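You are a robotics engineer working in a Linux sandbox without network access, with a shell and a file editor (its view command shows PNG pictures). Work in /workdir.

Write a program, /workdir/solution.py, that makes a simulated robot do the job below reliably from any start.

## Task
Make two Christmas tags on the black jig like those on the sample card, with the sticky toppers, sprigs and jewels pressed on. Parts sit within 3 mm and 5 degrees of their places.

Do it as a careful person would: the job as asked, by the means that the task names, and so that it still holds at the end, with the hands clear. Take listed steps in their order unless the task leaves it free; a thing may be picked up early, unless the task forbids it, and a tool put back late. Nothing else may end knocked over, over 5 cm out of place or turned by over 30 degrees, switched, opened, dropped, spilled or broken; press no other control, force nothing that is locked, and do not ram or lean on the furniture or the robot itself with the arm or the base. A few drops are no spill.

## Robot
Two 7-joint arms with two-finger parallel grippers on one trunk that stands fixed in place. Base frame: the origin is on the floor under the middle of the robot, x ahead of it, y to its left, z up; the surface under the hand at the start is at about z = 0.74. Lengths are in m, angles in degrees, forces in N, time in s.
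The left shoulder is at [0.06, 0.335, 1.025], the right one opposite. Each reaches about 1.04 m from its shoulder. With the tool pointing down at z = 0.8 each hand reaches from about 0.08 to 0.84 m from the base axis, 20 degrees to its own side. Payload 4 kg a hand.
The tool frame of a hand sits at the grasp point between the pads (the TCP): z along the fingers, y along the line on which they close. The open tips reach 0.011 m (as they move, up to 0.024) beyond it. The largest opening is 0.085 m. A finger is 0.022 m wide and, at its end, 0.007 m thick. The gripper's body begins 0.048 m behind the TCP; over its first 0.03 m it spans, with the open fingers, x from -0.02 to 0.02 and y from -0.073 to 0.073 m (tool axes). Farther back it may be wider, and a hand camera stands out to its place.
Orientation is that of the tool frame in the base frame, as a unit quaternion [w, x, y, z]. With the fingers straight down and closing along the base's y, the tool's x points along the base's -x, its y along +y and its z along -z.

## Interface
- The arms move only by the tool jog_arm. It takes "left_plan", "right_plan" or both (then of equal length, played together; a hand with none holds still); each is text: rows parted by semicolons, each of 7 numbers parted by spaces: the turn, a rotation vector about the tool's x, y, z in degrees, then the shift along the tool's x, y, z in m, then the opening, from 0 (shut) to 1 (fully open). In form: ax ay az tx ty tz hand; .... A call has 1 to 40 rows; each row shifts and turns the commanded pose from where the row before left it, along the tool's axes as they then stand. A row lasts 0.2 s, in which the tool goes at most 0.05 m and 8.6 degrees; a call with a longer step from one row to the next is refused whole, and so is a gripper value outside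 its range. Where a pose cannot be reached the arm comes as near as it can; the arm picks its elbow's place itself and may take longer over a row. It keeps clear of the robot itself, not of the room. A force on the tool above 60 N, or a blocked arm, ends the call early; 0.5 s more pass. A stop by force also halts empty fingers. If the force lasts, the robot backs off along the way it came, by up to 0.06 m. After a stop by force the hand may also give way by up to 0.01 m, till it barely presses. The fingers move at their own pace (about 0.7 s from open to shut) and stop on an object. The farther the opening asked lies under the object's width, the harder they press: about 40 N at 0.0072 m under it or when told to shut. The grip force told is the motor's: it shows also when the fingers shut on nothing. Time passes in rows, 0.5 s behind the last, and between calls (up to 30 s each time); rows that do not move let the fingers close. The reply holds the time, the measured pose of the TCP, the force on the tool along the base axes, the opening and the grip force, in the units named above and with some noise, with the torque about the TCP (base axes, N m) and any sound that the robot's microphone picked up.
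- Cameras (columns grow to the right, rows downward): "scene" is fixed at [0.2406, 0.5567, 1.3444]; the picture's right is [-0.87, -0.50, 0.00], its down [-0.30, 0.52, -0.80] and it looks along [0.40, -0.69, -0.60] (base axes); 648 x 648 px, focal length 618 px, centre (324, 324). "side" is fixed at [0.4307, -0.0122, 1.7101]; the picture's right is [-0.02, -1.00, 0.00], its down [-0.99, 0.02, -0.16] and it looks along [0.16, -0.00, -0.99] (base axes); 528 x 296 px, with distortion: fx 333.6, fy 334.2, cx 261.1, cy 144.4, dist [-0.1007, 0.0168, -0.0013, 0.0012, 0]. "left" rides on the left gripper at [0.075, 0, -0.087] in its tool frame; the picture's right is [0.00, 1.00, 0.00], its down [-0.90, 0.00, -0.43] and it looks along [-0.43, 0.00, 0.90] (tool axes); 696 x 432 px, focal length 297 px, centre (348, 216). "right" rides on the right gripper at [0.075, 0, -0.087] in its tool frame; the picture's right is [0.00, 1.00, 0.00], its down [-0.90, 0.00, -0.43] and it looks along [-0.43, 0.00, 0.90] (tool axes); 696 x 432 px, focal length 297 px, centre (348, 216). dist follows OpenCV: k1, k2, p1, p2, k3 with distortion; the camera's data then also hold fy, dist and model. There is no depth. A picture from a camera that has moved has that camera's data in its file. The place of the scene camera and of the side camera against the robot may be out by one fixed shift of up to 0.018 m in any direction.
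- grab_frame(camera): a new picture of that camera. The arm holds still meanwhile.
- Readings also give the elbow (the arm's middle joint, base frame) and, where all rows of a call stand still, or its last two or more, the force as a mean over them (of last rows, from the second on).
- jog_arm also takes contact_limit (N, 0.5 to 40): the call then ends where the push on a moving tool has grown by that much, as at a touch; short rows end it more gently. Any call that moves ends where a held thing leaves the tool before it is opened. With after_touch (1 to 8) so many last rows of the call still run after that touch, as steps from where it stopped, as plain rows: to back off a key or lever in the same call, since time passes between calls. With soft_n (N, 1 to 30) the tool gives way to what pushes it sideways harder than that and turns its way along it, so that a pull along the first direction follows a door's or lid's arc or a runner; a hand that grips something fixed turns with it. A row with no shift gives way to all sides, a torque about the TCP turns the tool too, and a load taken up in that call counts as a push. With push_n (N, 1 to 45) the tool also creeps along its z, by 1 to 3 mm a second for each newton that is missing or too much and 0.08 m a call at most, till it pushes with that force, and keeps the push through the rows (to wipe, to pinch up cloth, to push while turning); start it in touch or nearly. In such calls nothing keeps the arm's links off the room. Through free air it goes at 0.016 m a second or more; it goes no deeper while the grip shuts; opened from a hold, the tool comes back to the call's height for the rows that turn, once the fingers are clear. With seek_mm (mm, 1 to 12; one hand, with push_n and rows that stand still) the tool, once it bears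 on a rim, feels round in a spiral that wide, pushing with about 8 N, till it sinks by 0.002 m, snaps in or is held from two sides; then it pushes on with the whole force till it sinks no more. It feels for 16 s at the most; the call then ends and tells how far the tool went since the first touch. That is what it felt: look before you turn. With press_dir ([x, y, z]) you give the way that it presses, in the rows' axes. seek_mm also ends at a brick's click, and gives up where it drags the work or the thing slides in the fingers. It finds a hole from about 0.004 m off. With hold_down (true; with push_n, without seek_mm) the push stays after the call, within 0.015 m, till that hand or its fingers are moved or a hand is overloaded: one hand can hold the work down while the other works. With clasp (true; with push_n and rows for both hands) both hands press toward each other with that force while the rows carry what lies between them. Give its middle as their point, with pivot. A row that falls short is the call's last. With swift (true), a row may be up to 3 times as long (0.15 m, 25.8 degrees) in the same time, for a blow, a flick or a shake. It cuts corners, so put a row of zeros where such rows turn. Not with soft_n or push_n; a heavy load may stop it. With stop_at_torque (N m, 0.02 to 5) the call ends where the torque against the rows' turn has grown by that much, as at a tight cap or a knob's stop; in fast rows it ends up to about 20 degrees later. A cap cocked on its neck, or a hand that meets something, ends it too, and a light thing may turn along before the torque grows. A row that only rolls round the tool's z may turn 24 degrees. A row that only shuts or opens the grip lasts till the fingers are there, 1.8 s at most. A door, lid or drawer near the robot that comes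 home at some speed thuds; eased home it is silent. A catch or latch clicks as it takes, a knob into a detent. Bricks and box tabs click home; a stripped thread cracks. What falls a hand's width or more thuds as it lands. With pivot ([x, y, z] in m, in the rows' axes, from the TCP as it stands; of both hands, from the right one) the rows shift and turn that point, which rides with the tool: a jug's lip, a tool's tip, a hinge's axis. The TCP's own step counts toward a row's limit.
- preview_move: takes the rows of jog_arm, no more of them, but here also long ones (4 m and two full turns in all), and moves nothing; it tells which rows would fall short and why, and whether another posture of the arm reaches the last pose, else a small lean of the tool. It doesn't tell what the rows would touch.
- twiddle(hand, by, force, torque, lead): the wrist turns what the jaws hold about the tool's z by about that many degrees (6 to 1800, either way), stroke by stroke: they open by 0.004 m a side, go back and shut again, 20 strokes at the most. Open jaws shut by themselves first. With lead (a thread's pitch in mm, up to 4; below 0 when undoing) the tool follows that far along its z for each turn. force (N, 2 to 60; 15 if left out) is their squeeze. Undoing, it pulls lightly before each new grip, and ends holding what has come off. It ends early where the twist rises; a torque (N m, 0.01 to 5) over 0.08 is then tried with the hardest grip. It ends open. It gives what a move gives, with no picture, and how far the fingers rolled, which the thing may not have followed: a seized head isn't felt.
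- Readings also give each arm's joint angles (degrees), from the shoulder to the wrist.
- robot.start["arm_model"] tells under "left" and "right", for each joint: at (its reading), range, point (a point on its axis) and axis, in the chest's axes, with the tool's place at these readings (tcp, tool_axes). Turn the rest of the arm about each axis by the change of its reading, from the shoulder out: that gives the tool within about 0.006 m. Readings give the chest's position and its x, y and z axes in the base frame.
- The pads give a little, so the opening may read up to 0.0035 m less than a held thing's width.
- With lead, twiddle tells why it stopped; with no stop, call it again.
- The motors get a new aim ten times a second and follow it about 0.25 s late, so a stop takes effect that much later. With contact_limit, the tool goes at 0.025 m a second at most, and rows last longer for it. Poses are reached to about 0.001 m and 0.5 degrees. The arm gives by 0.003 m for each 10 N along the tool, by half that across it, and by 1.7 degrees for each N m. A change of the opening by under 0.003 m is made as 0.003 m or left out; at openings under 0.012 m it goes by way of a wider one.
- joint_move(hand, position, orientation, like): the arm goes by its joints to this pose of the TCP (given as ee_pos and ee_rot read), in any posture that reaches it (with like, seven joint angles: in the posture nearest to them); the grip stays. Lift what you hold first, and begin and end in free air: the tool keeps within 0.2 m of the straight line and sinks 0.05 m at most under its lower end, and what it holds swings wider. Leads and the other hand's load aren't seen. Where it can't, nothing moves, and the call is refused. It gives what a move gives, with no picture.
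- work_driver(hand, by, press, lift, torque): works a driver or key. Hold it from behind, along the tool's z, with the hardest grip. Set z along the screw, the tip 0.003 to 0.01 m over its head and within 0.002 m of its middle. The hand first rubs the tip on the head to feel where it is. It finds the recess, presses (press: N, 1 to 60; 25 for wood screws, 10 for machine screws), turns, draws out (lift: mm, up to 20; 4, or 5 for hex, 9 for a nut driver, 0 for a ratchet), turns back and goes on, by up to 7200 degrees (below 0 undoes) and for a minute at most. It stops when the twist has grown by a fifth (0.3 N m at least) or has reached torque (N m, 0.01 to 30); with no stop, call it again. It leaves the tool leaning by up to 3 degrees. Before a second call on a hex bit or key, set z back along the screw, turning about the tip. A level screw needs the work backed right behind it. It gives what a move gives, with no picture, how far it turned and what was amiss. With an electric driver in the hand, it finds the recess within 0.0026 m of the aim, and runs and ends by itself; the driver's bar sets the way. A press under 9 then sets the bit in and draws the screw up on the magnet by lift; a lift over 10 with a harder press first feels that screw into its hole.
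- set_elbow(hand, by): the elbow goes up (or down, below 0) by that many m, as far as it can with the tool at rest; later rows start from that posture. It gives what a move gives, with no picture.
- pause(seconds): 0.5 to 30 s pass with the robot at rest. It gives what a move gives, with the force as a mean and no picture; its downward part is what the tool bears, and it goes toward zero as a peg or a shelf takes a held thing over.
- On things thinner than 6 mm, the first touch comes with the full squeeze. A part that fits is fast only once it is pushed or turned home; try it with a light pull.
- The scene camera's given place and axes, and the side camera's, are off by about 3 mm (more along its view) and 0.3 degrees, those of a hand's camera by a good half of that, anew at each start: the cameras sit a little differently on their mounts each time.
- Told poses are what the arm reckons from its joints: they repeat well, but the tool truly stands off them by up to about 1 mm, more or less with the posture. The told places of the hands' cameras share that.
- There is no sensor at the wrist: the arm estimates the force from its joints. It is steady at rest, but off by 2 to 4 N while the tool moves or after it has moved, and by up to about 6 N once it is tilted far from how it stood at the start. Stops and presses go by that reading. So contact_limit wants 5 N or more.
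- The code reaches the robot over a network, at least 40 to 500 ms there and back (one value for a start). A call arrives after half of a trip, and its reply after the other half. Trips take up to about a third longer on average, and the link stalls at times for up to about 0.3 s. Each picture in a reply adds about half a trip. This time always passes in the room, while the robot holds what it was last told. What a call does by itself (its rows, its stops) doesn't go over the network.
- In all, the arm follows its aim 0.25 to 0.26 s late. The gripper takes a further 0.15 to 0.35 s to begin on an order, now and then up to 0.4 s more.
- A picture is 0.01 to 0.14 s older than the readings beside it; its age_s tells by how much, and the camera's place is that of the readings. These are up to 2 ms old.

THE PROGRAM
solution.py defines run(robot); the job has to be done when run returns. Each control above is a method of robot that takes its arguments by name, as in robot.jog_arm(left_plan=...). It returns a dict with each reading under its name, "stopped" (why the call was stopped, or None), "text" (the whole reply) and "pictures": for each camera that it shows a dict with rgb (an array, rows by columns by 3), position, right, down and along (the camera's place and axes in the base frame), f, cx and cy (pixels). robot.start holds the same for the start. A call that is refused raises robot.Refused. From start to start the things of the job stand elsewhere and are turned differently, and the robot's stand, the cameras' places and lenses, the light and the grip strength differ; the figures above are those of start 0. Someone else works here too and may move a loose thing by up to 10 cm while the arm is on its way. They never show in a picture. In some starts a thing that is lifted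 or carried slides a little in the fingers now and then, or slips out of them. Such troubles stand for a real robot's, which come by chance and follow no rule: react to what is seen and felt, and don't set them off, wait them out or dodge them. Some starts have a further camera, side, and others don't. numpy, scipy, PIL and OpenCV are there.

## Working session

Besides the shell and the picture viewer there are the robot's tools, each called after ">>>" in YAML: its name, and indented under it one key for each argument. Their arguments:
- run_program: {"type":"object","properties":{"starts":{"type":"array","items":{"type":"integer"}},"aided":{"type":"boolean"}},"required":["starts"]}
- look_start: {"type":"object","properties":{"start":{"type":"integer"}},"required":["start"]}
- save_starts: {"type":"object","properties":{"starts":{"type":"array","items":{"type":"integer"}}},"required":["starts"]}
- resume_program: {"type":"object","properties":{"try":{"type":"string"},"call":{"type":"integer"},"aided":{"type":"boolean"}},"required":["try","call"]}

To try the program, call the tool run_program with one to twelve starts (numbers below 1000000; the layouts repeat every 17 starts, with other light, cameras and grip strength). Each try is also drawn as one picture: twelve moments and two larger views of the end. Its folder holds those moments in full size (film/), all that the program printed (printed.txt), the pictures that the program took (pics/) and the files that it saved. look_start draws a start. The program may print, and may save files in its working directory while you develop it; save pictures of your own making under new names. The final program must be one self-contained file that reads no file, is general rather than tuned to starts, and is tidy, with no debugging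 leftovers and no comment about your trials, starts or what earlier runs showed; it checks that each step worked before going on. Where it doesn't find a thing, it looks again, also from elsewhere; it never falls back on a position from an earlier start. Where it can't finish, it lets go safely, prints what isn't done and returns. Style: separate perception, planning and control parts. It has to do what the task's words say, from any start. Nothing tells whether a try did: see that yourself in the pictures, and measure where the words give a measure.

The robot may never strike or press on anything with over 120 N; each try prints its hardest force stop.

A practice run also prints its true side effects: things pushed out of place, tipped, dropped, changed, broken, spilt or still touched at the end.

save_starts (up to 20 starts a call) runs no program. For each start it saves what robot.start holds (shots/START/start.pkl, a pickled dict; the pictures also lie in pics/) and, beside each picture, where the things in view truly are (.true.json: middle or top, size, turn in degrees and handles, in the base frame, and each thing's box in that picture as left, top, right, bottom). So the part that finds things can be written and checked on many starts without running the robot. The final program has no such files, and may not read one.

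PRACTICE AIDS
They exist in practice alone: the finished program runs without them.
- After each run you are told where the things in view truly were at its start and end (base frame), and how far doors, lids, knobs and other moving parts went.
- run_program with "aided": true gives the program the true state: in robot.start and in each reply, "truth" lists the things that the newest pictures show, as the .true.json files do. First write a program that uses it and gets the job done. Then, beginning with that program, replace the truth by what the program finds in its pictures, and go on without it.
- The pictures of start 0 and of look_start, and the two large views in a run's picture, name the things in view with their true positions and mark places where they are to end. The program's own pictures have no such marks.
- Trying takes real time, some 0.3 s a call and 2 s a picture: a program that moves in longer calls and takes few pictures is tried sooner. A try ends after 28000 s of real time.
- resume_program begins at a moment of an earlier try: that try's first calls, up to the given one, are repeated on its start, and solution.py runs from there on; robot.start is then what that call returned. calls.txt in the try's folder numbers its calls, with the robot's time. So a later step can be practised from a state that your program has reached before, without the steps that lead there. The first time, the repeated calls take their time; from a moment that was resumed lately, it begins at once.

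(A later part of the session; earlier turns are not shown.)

View /workdir/runs/012_start3/film.png

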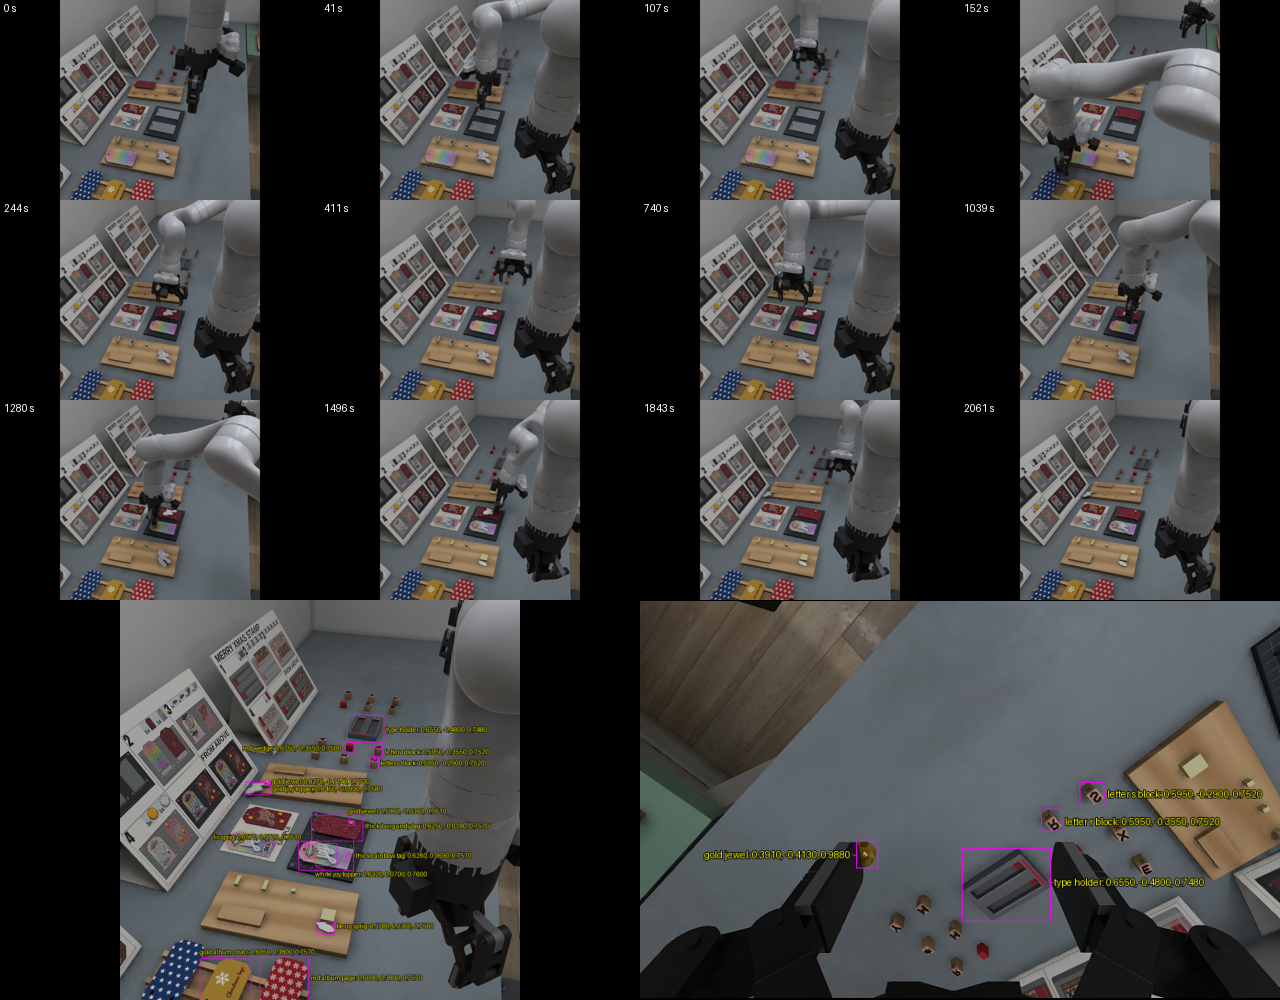

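```bash
cd /workdir && head -120 runs/012_start3/printed.txt | cut -c1-190
```

```text
jig (627.1 23.6 740.0 0.2)
sample card (785.9 26.0 740.0 0.0)
      touch (to 760.0) (627.8 -20.4 780.4 0.1) [-0.1, -1.3, 1.2]
      touch (to 774.0) (628.5 -20.2 780.5 0.1) [-0.8, -0.7, 0.8]
      track v3 jig rel (0.7 -0.0 0.0 -0.0) abs (627.8 23.6 740.0 0.2) q 0.99 
      track v4 jig rel (-4.4 2.1 0.0 0.0) abs (622.7 25.7 740.0 0.2) q 0.99 
calib right h 0.5 mount [2.4 1.1 0.9] gains [1.02 1.01 0.97] jig (625.3 24.6 740.0 0.2) t 41.5
sample v7 gold t(-4.2 0.3 -1.0) gold j(-28.6 -16.9 0.0) gold j(-40.7 6.1 0.0) gold j(31.5 14.1 0.0)
      touch (to 760.0) (625.8 68.2 779.9 0.3) [-2.5, 1.4, -2.8]
      touch (to 774.3) (625.3 68.0 779.7 0.3) [-1.3, -1.4, -2.2]
      track v8 jig rel (0.8 1.9 0.0 0.0) abs (626.1 26.5 740.0 0.2) q 0.75 
      track v9 jig rel (-1.3 -0.3 0.0 -0.0) abs (624.0 24.3 740.0 0.2) q 0.65 
calib left h -0.3 mount [ 0.2 -1.1  3.6] gains [1.03 1.   0.96] jig (624.5 25.4 740.0 0.2) t 77.8
sample v12 berry (-40.9 8.2 0.3) fir sp(30.7 3.3 8.5) white (-4.2 -0.1 0.0) silver(-30.6 -18.2 0.0)
== burgundy tag try 1 (624.7 -17.6 756.0 0.2) t 88.8 cpu 13 call 41
      tri (793.4 -192.1 761.1 5.3) q ['0.93', '0.97']
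   approach v15 (793.2 -191.6 762.0 5.3) -> (793.1 -192.1 762.0 5.2) grip (-2.7 0.0 14.7 0.0) pitch 8 spin 0 off 0.0 gap 3.5 TRUE 793 -191 z762 yaw 5 tilt 0
   grasp True call 56 want 58.0 got 58.1 force 18.2 at (790.5 -191.9 777.3 5.1)
      held v16 slide (-0.3 0.7 0.0 0.1) abs (625.7 -16.2 766.1 0.2) q 0.92 TRUE 626 -16 z766 yaw 0 tilt 1
      touch (to 765.3) (622.7 -17.6 771.2 -0.2) [-1.2, -0.8, 0.4]
      held v17 slide (-0.0 0.9 0.0 0.1) abs (625.3 -17.2 755.9 0.0) q 0.92 TRUE 625 -17 z756 yaw 0 tilt 0
      track v18 burgundy tag rel (0.0 -1.2 0.0 0.0) abs (624.7 -18.8 756.0 0.2) q 0.96 freez -0.1 TRUE 625 -18 z756 yaw 0 tilt 0
== rainbow tag try 1 (624.4 68.4 756.0 0.2) t 135.6 cpu 21 call 65
      tri (726.1 254.2 762.0 3.8) q ['0.93', '0.99']
   approach v21 (725.6 253.7 762.0 3.8) -> (726.0 254.2 762.0 3.8) grip (0.0 0.0 13.4 0.0) pitch 0 spin 0 off 0.0 gap 3.5 TRUE 726 254 z762 yaw 4 tilt 0
   grasp True call 79 want 58.0 got 57.5 force 17.5 at (725.8 254.4 775.2 4.0)
      held v22 slide (0.0 0.8 0.0 0.2) abs (623.9 67.8 768.5 0.6) q 1.00 TRUE 624 67 z768 yaw 0 tilt 1
      touch (to 763.2) (623.9 67.8 769.5 0.1) [-3.4, -0.4, -0.9]
      held v23 slide (-0.1 0.9 0.0 0.1) abs (624.0 68.4 756.3 -0.0) q 0.97 TRUE 624 68 z756 yaw 0 tilt 1
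      track v24 rainbow tag rel (-0.4 -0.3 0.0 -0.1) abs (624.0 68.0 756.0 0.1) q 0.98 freez 0.4 TRUE 624 68 z756 yaw 0 tilt 0
== gold topper on the burgundy tag try 1 (620.6 -18.6 758.0 -0.8) t 178.2 cpu 30 call 91
      tri (640.5 -172.4 761.3 4.2) q ['0.76', '0.75']
   approach v27 (640.9 -172.5 762.0 4.1) -> (640.4 -172.5 762.0 4.2) grip (10.0 -4.0 20.5 0.0) pitch 0 spin 0 off 0.0 gap 3.5 TRUE 641 -172 z762 yaw 5 tilt 0
   grasp True call 107 want 39.5 got 40.8 force 17.8 at (650.6 -175.9 782.2 4.1)
      held v28 slide (-0.3 0.1 0.0 -0.2) abs (618.0 -19.4 769.3 -0.9) q 0.68 TRUE 619 -19 z769 yaw 0 tilt 0
      touch (to 774.5) (631.3 -23.0 780.7 -0.7) [-0.9, -0.7, 0.3]
      held v29 slide (-0.5 -0.1 0.0 -0.2) abs (621.0 -18.9 760.5 -0.9) q 0.68 TRUE 622 -19 z760 yaw 0 tilt 0
      track v30 burgundy tag rel (-0.4 -0.5 0.0 -0.6) abs (624.2 -18.1 756.0 -0.4) q 0.97 freez -0.3 TRUE 624 -17 z756 yaw 0 tilt 0
      track v30 gold topper rel (6.4 4.7 0.0 1.6) abs (626.6 -13.3 758.0 0.1) q -0.15 TRUE 654 -60 z754 yaw 262 tilt 94
      track v31 burgundy tag rel (-0.0 -0.1 0.0 -0.4) abs (624.7 -17.7 756.0 -0.2) q 0.93 freez -0.3 TRUE 624 -17 z756 yaw 0 tilt 0
      track v31 gold topper rel (-4.7 1.2 0.0 -6.6) abs (615.9 -16.1 758.0 -7.7) q -0.19 TRUE 584 -35 z755 yaw 194 tilt 91
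      track v32 burgundy tag rel (-0.4 -0.5 0.0 -0.5) abs (624.2 -18.1 756.0 -0.3) q 0.97 freez -0.1 TRUE 624 -17 z756 yaw 0 tilt 0
      track v32 gold topper rel (3.8 -4.9 0.0 -8.4) abs (623.8 -22.9 758.0 -9.8) q 0.05 TRUE 618 -19 z758 yaw 173 tilt 180
      track v33 burgundy tag rel (0.2 -0.5 0.0 -0.3) abs (624.9 -18.1 756.0 -0.1) q 0.95 freez -0.5 TRUE 624 -17 z756 yaw 0 tilt 0
      track v33 gold topper rel (3.1 0.3 0.0 11.9) abs (623.8 -17.6 758.0 10.7) q 0.02 TRUE 618 -19 z758 yaw 173 tilt 180
   inspect False call 126
gold topper on the burgundy tag: it is not in its place
== gold topper on the burgundy tag try 2 (620.7 -17.8 758.0 -1.2) t 234.6 cpu 41 call 126
      track v34 burgundy tag rel (-0.5 -0.5 0.0 -0.5) abs (624.2 -18.1 756.0 -0.4) q 0.98 freez -0.4 TRUE 624 -17 z756 yaw 0 tilt 0
      track v34 gold topper rel (5.6 -4.9 0.0 12.4) abs (625.5 -22.9 758.0 11.1) q 0.04 TRUE 618 -19 z758 yaw 173 tilt 180
      track v35 burgundy tag rel (-0.1 0.1 0.0 -0.0) abs (624.5 -17.5 756.0 0.1) q 0.92 freez 0.0 TRUE 624 -17 z756 yaw 0 tilt 0
      track v35 gold topper rel (6.9 1.1 0.0 6.0) abs (627.3 -16.3 758.0 5.1) q 0.09 TRUE 618 -19 z758 yaw 173 tilt 180
      track v36 burgundy tag rel (-0.3 -0.5 0.0 -0.4) abs (624.4 -18.1 756.0 -0.2) q 0.97 freez -0.1 TRUE 624 -17 z756 yaw 0 tilt 0
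      track v36 gold topper rel (3.7 -4.9 0.0 -8.3) abs (623.8 -22.8 758.0 -9.6) q 0.05 TRUE 618 -19 z758 yaw 173 tilt 180
      track v37 burgundy tag rel (0.2 -0.6 0.0 -0.4) abs (624.9 -18.2 756.0 -0.2) q 0.95 freez -0.2 TRUE 624 -17 z756 yaw 0 tilt 0
      track v37 gold topper rel (5.9 1.1 0.0 7.1) abs (626.6 -16.9 758.0 5.9) q 0.06 TRUE 618 -19 z758 yaw 173 tilt 180
   inspect False call 134
   approach v47 (578.7 210.7 762.0 3.5) -> None TRUE 618 -19 z758 yaw 173 tilt 180
   approach v47 (783.5 70.2 751.0 0.4) -> None TRUE 618 -19 z758 yaw 173 tilt 180
gold topper on the burgundy tag: it was not found within reach
== gold topper on the burgundy tag try 5 (620.7 -17.9 758.0 -1.2) t 493.1 cpu 347 call 159
      track v49 burgundy tag rel (-0.3 -0.7 0.0 -0.6) abs (624.3 -18.4 756.0 -0.5) q 0.97 freez -0.4 TRUE 624 -17 z756 yaw 0 tilt 0
      track v49 gold topper rel (5.9 1.2 0.0 8.3) abs (626.1 -17.1 758.0 6.9) q 0.06 TRUE 618 -19 z758 yaw 173 tilt 180
      track v50 burgundy tag rel (-0.1 0.1 0.0 -0.2) abs (624.5 -17.5 756.0 -0.0) q 0.94 freez 0.1 TRUE 624 -17 z756 yaw 0 tilt 0
      track v50 gold topper rel (5.2 -5.1 0.0 11.6) abs (625.4 -22.4 758.0 10.5) q 0.06 TRUE 618 -19 z758 yaw 173 tilt 180
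      track v51 burgundy tag rel (-0.4 -0.2 0.0 -0.3) abs (624.2 -17.8 756.0 -0.1) q 0.98 freez -0.1 TRUE 624 -17 z756 yaw 0 tilt 0
      track v51 gold topper rel (3.7 -4.8 0.0 -8.3) abs (623.7 -22.4 758.0 -9.5) q 0.05 TRUE 618 -19 z758 yaw 173 tilt 180
      track v52 burgundy tag rel (0.2 -0.3 0.0 -0.6) abs (624.9 -18.0 756.0 -0.4) q 0.96 freez -0.1 TRUE 624 -17 z756 yaw 0 tilt 0
      track v52 gold topper rel (5.4 -4.9 0.0 8.4) abs (625.9 -22.7 758.0 7.0) q 0.04 TRUE 618 -19 z758 yaw 173 tilt 180
   inspect False call 168
      tri (579.0 211.1 761.3 3.4) q ['0.47', '0.35']
   approach v62 (578.8 210.4 762.0 3.5) -> None TRUE 618 -19 z758 yaw 173 tilt 180
   approach v62 (783.1 70.1 751.0 0.4) -> None TRUE 618 -19 z758 yaw 173 tilt 180
gold topper on the burgundy tag: it was not found within reach
== berry sprig on the rainbow tag try 1 (583.1 76.2 758.0 0.3) t 784.9 cpu 649 call 193
      tri (710.2 179.9 761.9 3.8) q ['0.93', '0.85']
   approach v66 (710.4 179.8 762.0 3.6) -> (710.2 179.7 762.0 3.8) grip (-0.0 -2.0 22.1 90.0) pitch 0 spin 0 off 0.0 gap 3.5 TRUE 711 180 z762 yaw 4 tilt 0
   grasp True call 206 want 15.2 got 15.3 force 16.6 at (710.9 177.5 784.4 93.8)
      held v67 slide (-0.6 0.1 0.0 0.0) abs (583.4 76.1 770.7 0.6) q 0.65 TRUE 584 77 z771 yaw 1 tilt 1
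      touch (to 776.1) (583.7 74.2 782.3 90.2) [-1.6, 0.7, -4.3]
      held v68 slide (-0.4 0.1 0.0 0.0) abs (583.1 76.0 759.9 0.1) q 0.64 TRUE 584 77 z760 yaw 0 tilt 1
      track v69 rainbow tag rel (-0.4 -0.4 0.0 -0.0) abs (624.0 68.0 756.0 0.1) q 0.98 freez 0.5 TRUE 624 68 z756 yaw 0 tilt 0
      track v69 berry sprig rel (-3.8 -2.1 0.0 -4.6) abs (579.2 73.9 758.0 -4.2) q 0.02 TRUE 638 32 z797 yaw -89 tilt 96
      track v70 rainbow tag rel (-0.4 -0.8 0.0 -0.0) abs (624.0 67.6 756.0 0.1) q 0.95 freez 0.3 TRUE 624 68 z756 yaw 0 tilt 0
      track v70 berry sprig rel (-3.3 -0.9 0.0 3.0) abs (579.8 74.8 758.0 3.4) q -0.06 TRUE 645 77 z796 yaw 1 tilt 96
      track v71 rainbow tag rel (-0.4 -0.5 0.0 0.0) abs (624.0 67.9 756.0 0.2) q 0.95 freez 0.7 TRUE 624 68 z756 yaw 0 tilt 0
      track v71 berry sprig rel (-2.5 -4.0 0.0 -14.2) abs (580.6 71.9 758.0 -13.7) q 0.00 TRUE 638 62 z796 yaw -89 tilt 96
      track v72 rainbow tag rel (-0.2 -0.9 0.0 -0.1) abs (624.2 67.5 756.0 0.1) q 0.98 freez 0.6 TRUE 624 68 z756 yaw 0 tilt 0
      track v72 berry sprig rel (-1.6 2.1 0.0 1.6) abs (581.6 77.7 758.0 2.0) q 0.08 TRUE 570 114 z796 yaw 91 tilt 95
   inspect False call 225
berry sprig on the rainbow tag: it is not in its place
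== berry sprig on the rainbow tag try 2 (583.2 75.6 758.0 0.3) t 862.8 cpu 658 call 225
      track v73 rainbow tag rel (-0.5 -0.6 0.0 -0.1) abs (623.9 67.8 756.0 0.1) q 0.98 freez 0.8 TRUE 624 68 z756 yaw 0 tilt 0
      track v73 berry sprig rel (-3.8 -1.9 0.0 -5.4) abs (579.3 74.0 758.0 -5.1) q 0.03 TRUE 639 32 z796 yaw -88 tilt 96
      track v74 rainbow tag rel (-0.5 -0.9 0.0 -0.0) abs (623.9 67.5 756.0 0.1) q 0.96 freez 0.1 TRUE 624 68 z756 yaw 0 tilt 0
      track v74 berry sprig rel (6.2 -2.0 0.0 -19.9) abs (589.2 73.7 758.0 -19.5) q -0.02 TRUE 645 77 z796 yaw 2 tilt 96
      track v75 rainbow tag rel (-0.3 -0.4 0.0 0.0) abs (624.1 68.0 756.0 0.2) q 0.96 freez 0.7 TRUE 624 68 z756 yaw 0 tilt 0
      track v75 berry sprig rel (-4.4 3.3 0.0 2.0) abs (578.8 79.3 758.0 2.4) q 0.06 TRUE 639 62 z795 yaw -88 tilt 96
      track v76 rainbow tag rel (-0.2 -1.1 0.0 -0.1) abs (624.2 67.3 756.0 0.1) q 0.98 freez 0.7 TRUE 624 68 z756 yaw 0 tilt 0
      track v76 berry sprig rel (-0.8 -2.2 0.0 -5.0) abs (582.5 73.2 758.0 -4.6) q 0.06 TRUE 569 113 z795 yaw 92 tilt 96
   inspect False call 233
   approach v78 (631.7 107.8 751.0 88.9) -> None TRUE 630 204 z796 yaw 91 tilt 95
   approach v79 (579.9 101.5 762.0 -91.7) -> None TRUE 583 115 z797 yaw -89 tilt 96
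   approach v81 (609.2 97.9 762.0 89.6) -> None TRUE 606 194 z796 yaw 92 tilt 96
   approach v82 (565.9 57.4 762.0 -0.5) -> None TRUE 552 60 z796 yaw 2 tilt 96
      tri (553.9 216.7 761.4 -117.5) q ['0.39', '0.47']
   approach v85 (548.5 222.5 740.0 -104.7) -> None TRUE 549 212 z759 yaw 259 tilt 96
      tri (598.2 247.8 794.0 134.0) q ['0.18', '0.38']
   approach v87 (595.4 229.6 740.0 152.3) -> None TRUE 583 231 z759 yaw 158 tilt 99
berry sprig on the rainbow tag: it was not found within reach
== berry sprig on the rainbow tag try 5 (583.3 75.4 758.0 0.3) t 1000.8 cpu 746 call 263
      track v88 rainbow tag rel (-0.3 -0.5 0.0 -0.1) abs (624.1 67.9 756.0 0.1) q 0.98 freez 0.6 TRUE 624 68 z756 yaw 0 tilt 0
      track v88 berry sprig rel (-4.4 2.0 0.0 2.2) abs (578.8 78.0 758.0 2.6) q 0.09 TRUE 641 30 z792 yaw -86 tilt 96
      track v89 rainbow tag rel (-0.5 -1.0 0.0 -0.0) abs (623.9 67.3 756.0 0.1) q 0.97 freez 0.3 TRUE 624 68 z756 yaw 0 tilt 0
      track v89 berry sprig rel (-2.2 -4.4 0.0 -5.6) abs (580.9 71.0 758.0 -5.2) q -0.05 TRUE 645 79 z791 yaw 4 tilt 95
      track v90 rainbow tag rel (-0.4 -0.6 0.0 0.0) abs (624.0 67.8 756.0 0.2) q 0.95 freez 0.6 TRUE 624 68 z756 yaw 0 tilt 0
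      track v90 berry sprig rel (6.5 0.8 0.0 -7.0) abs (589.5 76.7 758.0 -6.6) q 0.10 TRUE 641 62 z792 yaw -86 tilt 96
      track v91 rainbow tag rel (-0.1 -1.3 0.0 -0.1) abs (624.3 67.1 756.0 0.1) q 0.98 freez 0.6 TRUE 624 68 z756 yaw 0 tilt 0
      track v91 berry sprig rel (-0.6 -4.5 0.0 -8.2) abs (582.8 70.8 758.0 -7.8) q 0.06 TRUE 567 112 z792 yaw 94 tilt 96
   inspect False call 271
```

```bash
cd /workdir && grep -n -A16 "def make_grip" tmp/src_v1/d_planning.py; grep -n "TIP\|tip_height\|Part(" tmp/src_v1/d_planning.py | head -30; grep -n -A45 "def take" tmp/src_v1/f_job.py; grep -E "^==|grasp|held|push|inspect|: " runs/012_start1/printed.txt | cut -c1-170 | head -120
```

```text
102:def make_grip(part, yaw, middle, shift, pitch, sink):
103-    """The grip on a part, or None where the pads would not get enough of it."""
104-    outline = part.shape.outline @ turn(yaw)[:2, :2]
105-    across = outline[np.abs(outline[:, 0] - middle - shift) < FINGER_HALF_WIDTH, 1]
106-    slope = np.sin(pitch)
107-    tip_height = -sink if sink else TIP_CLEARANCE + FINGER_HALF_WIDTH * abs(slope)
108-    if tip_height - shift * slope > part.wall - 1.3 * MM:
109-        return None
110-    tip = np.array([middle + shift, (across.max() + across.min()) / 2, tip_height])
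111-    tcp = tip - tip_reach(np.ptp(across)) * np.array([slope, 0, -np.cos(pitch)])
112-    return Grip(np.r_[turn(yaw) @ tcp, yaw], pitch, np.ptp(across))
113-
114-
115-def finger_room(tcp, grip, gap, obstacles):
116-    """How far each finger, opened by gap, stays from obstacles (n, 2); below 0 where it meets them."""
117-    local = (obstacles - tcp[:2]) @ turn(tcp[3])[:2, :2]
118-    along = np.abs(local[:, :1] - (tip_reach(grip.width) - 3 * MM) * np.sin(grip.pitch)) - FINGER_HALF_WIDTH
26:TAGS = [Part(RAINBOW_TAG, 2, TAG_HOLDS, 2 * MM, 3 * MM), Part(BURGUNDY_TAG, 2, TAG_HOLDS, 2 * MM, 3 * MM)]
30:    RAINBOW_TAG: [Part(BERRY_SPRIG, 3, holds((90, -2, (0,)), (0, 0, SPRIG_SHIFTS)), 3.8 * MM, 0),
31:                  Part(FIR_SPRIG, 3, holds((0, 0, SPRIG_SHIFTS)), 3.8 * MM, 0),
32:                  Part(WHITE_TOPPER, 3, TOPPER_HOLDS, 4.2 * MM, 0),
33:                  Part(SILVER_JEWEL, 4, JEWEL_HOLDS, Jewel.WALL, 0)],
34:    BURGUNDY_TAG: [Part(GOLD_TOPPER, 3, TOPPER_HOLDS, 4.2 * MM, 0)] + 3 * [Part(GOLD_JEWEL, 4, JEWEL_HOLDS, Jewel.WALL, 0)],
37:TIP_CLEARANCE = 0.5 * MM
107:    tip_height = -sink if sink else TIP_CLEARANCE + FINGER_HALF_WIDTH * abs(slope)
108:    if tip_height - shift * slope > part.wall - 1.3 * MM:
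110:    tip = np.array([middle + shift, (across.max() + across.min()) / 2, tip_height])
206:    def take(self, task):
207-        """Find the part and grip it. Returns the arm and the plan, with the grip as it came to be."""
208-        shape, side = task.part.shape, self.side_of(self.target(task))
209-        for arm, view, guess in self.sightings(shape, side):
210-            found = self.approach(arm, task, view, guess)
211-            if found:
212-                break
213-        else:
214-            raise Trouble("it was not found within reach")
215-        pose, plan = found
216-        if shape.symmetry == 1 and pose[2] == LEVELS[0]:
217-            self.board_yaw[side] = pose[3]
218-        self.hover(arm, plan, pose)
219-        pose = pose + [0, 0, 0, plan.spin]
220-        self.last_held_at = pose
221-        tcp = compose(pose, plan.grip.pose)
222-        arm.settle(np.r_[tcp[:2], arm.pose[2], tcp[3]], 0.8 * MM)
223-        if pose[2] == LEVELS[0]:
224-            if arm.feel_down(tcp[2], step=4 * MM) and arm.pose[2] > tcp[2] + 1.5 * MM:
225-                raise Trouble("the fingers met something on the way down")
226-            arm.settle(tcp, 0.6 * MM)
227-        else:
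228-            lengthening = tip_reach(plan.grip.width) - tip_reach(arm.width)
229-            arm.feel_down(tcp[2] + 3 * MM, step=4 * MM)
230-            if arm.feel_down(tcp[2] - 2 * MM - OVERSHOOT):
231-                if arm.pose[2] > tcp[2] + 2.5 * MM:
232-                    raise Trouble("the fingers met something on the way down")
233-                tcp[2] = arm.pose[2] + lengthening + TIP_CLEARANCE
234-                pose[2] = tcp[2] - plan.grip.pose[2]
235-            arm.settle(tcp, 0.3 * MM)
236-        if not arm.grasp(plan.grip.width):
237-            raise Trouble("the fingers did not close on it")
238-        plan.grip.pose = relative(pose, arm.pose)
239-        return arm, plan
240-
241-    def sight_in_hand(self, arm, shape, grip):
242-        """Look at the held part and correct the grip for how it lies between the fingers."""
243-        view = arm.look()
244-        expected = compose(arm.pose, inverse(grip.pose))
245-        pose, quality = track(shape.in_hand, view, expected, reach=7 * MM, swing=np.radians(15))
246-        if quality < LIKELY:
247-            raise Trouble("it was not seen between the fingers")
248-        grip.pose = relative(pose, arm.pose)
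249-
250-    def lay(self, arm, task, plan):
251-        """Carry the held part to its place, line it up by sight and set it down."""
== burgundy tag try 1 (625.0 -17.0 756.0 0.2) t 88.8 cpu 13 call 41
   grasp True call 54 want 58.0 got 57.6 force 20.0 at (718.2 -194.4 775.5 9.2)
      held v16 slide (0.2 0.1 0.0 -0.2) abs (623.6 -15.8 766.4 0.3) q 0.96 TRUE 625 -17 z766 yaw 0 tilt 0
      held v17 slide (0.2 0.2 0.0 -0.5) abs (624.7 -16.8 756.0 0.1) q 0.92 TRUE 626 -17 z756 yaw 0 tilt 0
== rainbow tag try 1 (624.6 69.0 756.0 0.2) t 134.1 cpu 21 call 66
   grasp True call 82 want 58.0 got 57.6 force 19.3 at (688.6 243.4 774.8 0.3)
      held v22 slide (0.6 -0.4 0.0 0.0) abs (626.6 69.1 767.2 0.6) q 0.95 TRUE 627 69 z767 yaw 0 tilt 0
      held v23 slide (1.1 -0.5 0.0 0.2) abs (626.0 68.3 756.1 0.1) q 0.99 TRUE 626 68 z756 yaw 0 tilt 0
== gold topper on the burgundy tag try 1 (621.0 -16.5 758.0 -0.9) t 178.5 cpu 30 call 92
   grasp True call 105 want 39.5 got 40.8 force 20.1 at (575.0 -188.4 782.1 8.5)
      held v28 slide (-0.2 0.4 0.0 -0.1) abs (620.7 -15.9 769.0 -1.2) q 0.66 TRUE 622 -17 z769 yaw 0 tilt 0
      held v29 slide (-0.1 0.5 0.0 0.0) abs (620.7 -16.1 760.6 -0.5) q 0.65 TRUE 622 -18 z760 yaw 1 tilt 0
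   inspect False call 127
gold topper on the burgundy tag: it is not in its place
== gold topper on the burgundy tag try 2 (621.4 -16.2 758.0 -0.9) t 234.8 cpu 40 call 127
   inspect False call 135
gold topper on the burgundy tag: it was not found within reach
== gold topper on the burgundy tag try 5 (621.3 -16.3 758.0 -0.8) t 492.2 cpu 347 call 160
   inspect False call 169
gold topper on the burgundy tag: it was not found within reach
== berry sprig on the rainbow tag try 1 (583.5 77.4 758.0 -0.3) t 781.9 cpu 650 call 194
   grasp True call 206 want 15.2 got 15.1 force 18.7 at (669.2 168.5 783.6 90.3)
      held v67 slide (0.2 0.3 0.0 0.4) abs (582.8 77.5 772.2 0.5) q 0.63 TRUE 582 77 z772 yaw 0 tilt 1
      held v68 slide (0.8 0.2 0.0 1.0) abs (584.2 78.0 760.3 0.6) q 0.61 TRUE 584 77 z761 yaw 0 tilt 1
   push 20.0 N z 786.2 (583.5 77.7 788.6 -0.3)
== fir sprig on the rainbow tag try 1 (654.8 72.4 758.0 8.0) t 862.6 cpu 659 call 230
   grasp True call 244 want 32.8 got 33.6 force 19.4 at (723.5 172.2 783.3 0.8)
      held v74 slide (-0.1 0.2 0.0 0.0) abs (654.5 73.1 770.3 8.0) q 0.81 TRUE 655 73 z770 yaw 8 tilt 0
      held v75 slide (-0.1 0.3 0.0 0.2) abs (654.9 72.6 760.2 8.3) q 0.84 TRUE 655 72 z760 yaw 8 tilt 0
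   push 18.5 N z 786.0 (655.5 72.8 788.6 0.0)
fir sprig on the rainbow tag: it could not be pressed flat
== fir sprig on the rainbow tag try 2 (654.8 72.2 758.0 8.0) t 912.3 cpu 668 call 262
   push 18.1 N z 786.2 (656.1 74.3 789.5 0.1)
fir sprig on the rainbow tag: it could not be pressed flat
== fir sprig on the rainbow tag try 3 (655.7 72.8 758.0 8.3) t 927.0 cpu 668 call 271
   push 18.9 N z 786.1 (656.2 73.8 789.9 -0.0)
== white topper on the rainbow tag try 1 (621.4 69.3 758.0 0.3) t 943.6 cpu 669 call 282
   grasp True call 293 want 40.1 got 40.3 force 19.0 at (548.2 204.8 782.9 0.6)
      held v83 slide (-0.3 -0.5 0.0 -0.3) abs (621.7 68.6 771.1 0.1) q 0.47 TRUE 622 68 z771 yaw 0 tilt 0
      held v84 slide (0.2 -0.4 0.0 -0.1) abs (621.7 69.2 764.2 0.3) q 0.48 TRUE 622 69 z764 yaw 0 tilt 0
      held v85 slide (0.1 -0.6 0.0 -0.4) abs (621.6 70.3 764.4 -0.2) q 0.49 TRUE 622 70 z764 yaw 0 tilt 0
      held v86 slide (-0.0 -0.3 0.0 -0.2) abs (621.4 69.0 764.4 0.5) q 0.48 TRUE 622 69 z764 yaw 1 tilt 0
      held v87 slide (-0.0 -0.4 0.0 -0.2) abs (621.9 68.9 764.4 0.1) q 0.48 TRUE 622 68 z764 yaw 0 tilt 0
      held v88 slide (-0.1 -0.6 0.0 -0.2) abs (620.0 68.7 764.5 0.1) q 0.48 TRUE 620 68 z764 yaw 0 tilt 1
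      held v89 slide (0.1 -0.4 0.0 -0.3) abs (621.8 69.6 764.3 -0.1) q 0.49 TRUE 622 69 z764 yaw 0 tilt 0
      held v90 slide (-0.1 -0.2 0.0 -0.2) abs (621.6 70.6 764.1 0.1) q 0.48 TRUE 622 70 z764 yaw 0 tilt 0
white topper on the rainbow tag: it would not go down in its place
== white topper on the rainbow tag try 2 (621.4 69.3 758.0 0.3) t 1031.1 cpu 678 call 362
   inspect False call 370
   grasp True call 381 want 40.1 got 40.3 force 19.6 at (548.8 204.5 782.4 -0.2)
      held v98 slide (-0.2 -0.1 0.0 -0.9) abs (621.0 68.6 771.5 -1.0) q 0.49 TRUE 621 68 z771 yaw -1 tilt 0
      held v99 slide (0.3 -0.3 0.0 -0.8) abs (621.4 68.4 764.4 0.1) q 0.50 TRUE 621 68 z764 yaw 0 tilt 0
      held v100 slide (-0.1 0.3 0.0 -1.0) abs (619.6 70.4 764.9 -0.7) q 0.49 TRUE 620 70 z765 yaw 0 tilt 1
      held v101 slide (-0.1 -0.3 0.0 -0.8) abs (620.5 67.7 764.8 -0.1) q 0.50 TRUE 621 67 z764 yaw 0 tilt 0
      held v102 slide (-0.2 0.0 0.0 -1.0) abs (620.9 68.3 764.9 -0.6) q 0.49 TRUE 621 68 z765 yaw 0 tilt 0
      held v103 slide (-0.1 -0.4 0.0 -0.9) abs (620.1 68.1 764.9 -0.6) q 0.50 TRUE 620 68 z765 yaw -1 tilt 0
      held v104 slide (0.1 0.1 0.0 -1.1) abs (621.3 68.8 765.2 -0.8) q 0.49 TRUE 621 68 z765 yaw -1 tilt 1
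      held v105 slide (0.1 -0.5 0.0 -1.1) abs (620.9 68.8 764.4 -0.3) q 0.50 TRUE 621 68 z764 yaw 0 tilt 0
white topper on the rainbow tag: it would not go down in its place
== white topper on the rainbow tag try 3 (620.7 68.5 758.0 -0.3) t 1131.3 cpu 687 call 447
   inspect False call 455
   grasp True call 469 want 40.1 got 40.3 force 19.3 at (548.2 203.6 783.2 -0.8)
      held v113 slide (-0.5 -0.3 0.0 -1.0) abs (618.9 69.0 770.3 -1.5) q 0.50 TRUE 619 68 z770 yaw -1 tilt 0
      held v114 slide (0.2 -0.3 0.0 -0.9) abs (621.5 69.4 764.0 -0.6) q 0.50 TRUE 621 69 z764 yaw -1 tilt 0
      held v115 slide (0.1 0.1 0.0 -0.9) abs (620.3 70.6 764.2 -0.2) q 0.50 TRUE 621 70 z764 yaw 0 tilt 0
      held v116 slide (0.4 0.0 0.0 -0.9) abs (620.6 68.5 763.9 -0.7) q 0.50 TRUE 621 68 z764 yaw -1 tilt 0
      held v117 slide (-0.0 -0.3 0.0 -0.9) abs (621.0 68.9 763.9 -0.3) q 0.50 TRUE 621 68 z764 yaw 0 tilt 0
      held v118 slide (0.4 -0.1 0.0 -0.9) abs (620.4 69.9 764.3 -0.4) q 0.50 TRUE 620 69 z764 yaw 0 tilt 0
      held v119 slide (-0.1 -0.1 0.0 -1.0) abs (620.4 69.7 764.1 -0.4) q 0.50 TRUE 620 69 z764 yaw 0 tilt 0
      held v120 slide (0.2 0.1 0.0 -0.9) abs (621.0 70.5 764.1 -0.4) q 0.50 TRUE 621 70 z764 yaw 0 tilt 0
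white topper on the rainbow tag: it would not go down in its place
== white topper on the rainbow tag try 4 (620.4 69.3 758.0 -0.3) t 1227.9 cpu 697 call 528
   inspect False call 536
   grasp True call 549 want 40.1 got 40.3 force 19.6 at (548.0 204.1 782.2 -2.2)
      held v128 slide (-0.2 -0.3 0.0 -0.4) abs (621.1 69.9 770.7 -0.7) q 0.50 TRUE 621 69 z771 yaw -1 tilt 0
      held v129 slide (-0.3 -0.5 0.0 -0.2) abs (620.5 69.4 764.9 -0.3) q 0.52 TRUE 621 69 z764 yaw 0 tilt 1
      held v130 slide (-0.4 0.1 0.0 -0.4) abs (620.0 71.6 765.2 -0.3) q 0.51 TRUE 620 71 z765 yaw 0 tilt 0
      held v131 slide (-0.3 0.1 0.0 -0.5) abs (619.9 69.0 765.1 0.1) q 0.51 TRUE 620 68 z765 yaw 0 tilt 0
      held v132 slide (-0.5 -0.0 0.0 -0.5) abs (620.4 70.0 765.3 -0.4) q 0.50 TRUE 621 69 z765 yaw 0 tilt 0
      held v133 slide (-0.1 0.1 0.0 -0.4) abs (619.1 69.4 765.3 -0.1) q 0.50 TRUE 619 69 z765 yaw 0 tilt 0
      held v134 slide (0.1 0.1 0.0 -0.4) abs (620.6 69.5 765.3 -0.1) q 0.50 TRUE 621 69 z765 yaw 0 tilt 0
      held v135 slide (-0.3 -0.4 0.0 -0.3) abs (620.1 70.1 764.8 0.3) q 0.50 TRUE 620 70 z765 yaw 0 tilt 0
white topper on the rainbow tag: it would not go down in its place
== white topper on the rainbow tag try 5 (620.3 69.5 758.0 -0.0) t 1340.9 cpu 706 call 629
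   inspect False call 637
white topper on the rainbow tag: it was not found within reach
== gold jewel on the burgundy tag try 1 (584.8 -10.7 758.0 0.3) t 1579.2 cpu 961 call 656
   grasp True call 670 want 11.8 got 12.0 force 16.7 at (686.9 -126.7 784.4 8.0)
      held v152 slide (-0.2 0.3 0.0 0.0) abs (582.8 -9.2 770.7 0.7) q 0.64 TRUE 584 -11 z771 yaw 2 tilt 0
      held v153 slide (-0.2 -0.2 0.0 0.0) abs (585.4 -10.7 760.1 0.1) q 0.83 TRUE 586 -12 z760 yaw 1 tilt 0
   push 19.5 N z 787.8 (584.2 -10.6 790.2 0.2)
== gold jewel on the burgundy tag try 1 (596.5 -34.9 758.0 0.2) t 1658.0 cpu 967 call 694
   grasp True call 709 want 11.9 got 12.0 force 17.1 at (740.0 -119.0 785.9 17.5)
      held v159 slide (0.3 -0.9 0.0 0.0) abs (596.7 -35.8 769.7 -0.1) q 0.61 TRUE 597 -36 z770 yaw 0 tilt 0
      held v160 slide (0.0 0.0 0.0 0.0) abs (596.6 -33.6 759.2 0.4) q 0.64 TRUE 597 -35 z759 yaw 1 tilt 0
      held v161 slide (0.2 0.2 0.0 0.0) abs (596.5 -34.7 759.3 -0.1) q 0.72 TRUE 597 -36 z759 yaw 0 tilt 0
   push 19.0 N z 788.1 (597.0 -35.8 790.8 0.1)
== gold jewel on the burgundy tag try 1 (656.7 -4.0 758.0 -0.2) t 1716.5 cpu 974 call 737
   grasp True call 749 want 11.9 got 11.5 force 17.1 at (632.3 -135.0 784.4 -9.5)
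      held v167 slide (-0.2 0.7 0.0 0.0) abs (657.3 -4.4 770.1 -0.0) q 0.76 TRUE 658 -5 z770 yaw 0 tilt 0
      held v168 slide (0.1 0.8 0.0 0.0) abs (657.3 -3.6 759.8 -0.4) q 0.73 TRUE 658 -5 z760 yaw 0 tilt 0
   push 17.8 N z 787.8 (658.7 -5.2 790.1 0.1)
gold jewel on the burgundy tag: it could not be pressed flat
== gold jewel on the burgundy tag try 2 (656.7 -3.3 758.0 0.1) t 1765.0 cpu 981 call 768
   push 17.6 N z 787.9 (658.7 -4.5 791.7 0.1)
gold jewel on the burgundy tag: it could not be pressed flat
== gold jewel on the burgundy tag try 3 (656.9 -4.1 758.0 -0.8) t 1779.4 cpu 982 call 777
   inspect False call 785
gold jewel on the burgundy tag: it is stuck on out of place
== silver jewel on the rainbow tag try 1 (594.4 51.6 758.0 0.2) t 1793.2 cpu 982 call 785
   grasp True call 798 want 12.0 got 12.0 force 17.7 at (617.8 169.8 784.5 7.2)
      held v178 slide (-0.3 -0.0 0.0 0.0) abs (593.5 51.2 773.9 0.1) q 0.79 TRUE 593 50 z774 yaw -34 tilt 0
      held v179 slide (-4.0 -0.3 -2.2 0.0) abs (591.3 52.6 758.0 0.1) q 0.76 TRUE 594 50 z760 yaw -34 tilt 0
      held v180 slide (-3.9 -0.0 -2.2 0.0) abs (595.3 51.7 758.0 0.6) q 0.78 TRUE 598 49 z760 yaw -33 tilt 1
   inspect False call 820
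silver jewel on the rainbow tag: it is not in its place
== silver jewel on the rainbow tag try 2 (595.2 50.5 758.0 -0.2) t 1841.9 cpu 989 call 820
   inspect False call 824
   grasp True call 840 want 11.9 got 11.5 force 16.5 at (601.6 47.9 783.1 -19.6)
      held v188 slide (0.0 -0.9 -4.6 0.0) abs (594.3 49.3 763.9 -0.2) q 0.50 TRUE 595 48 z767 yaw -34 tilt 0
```

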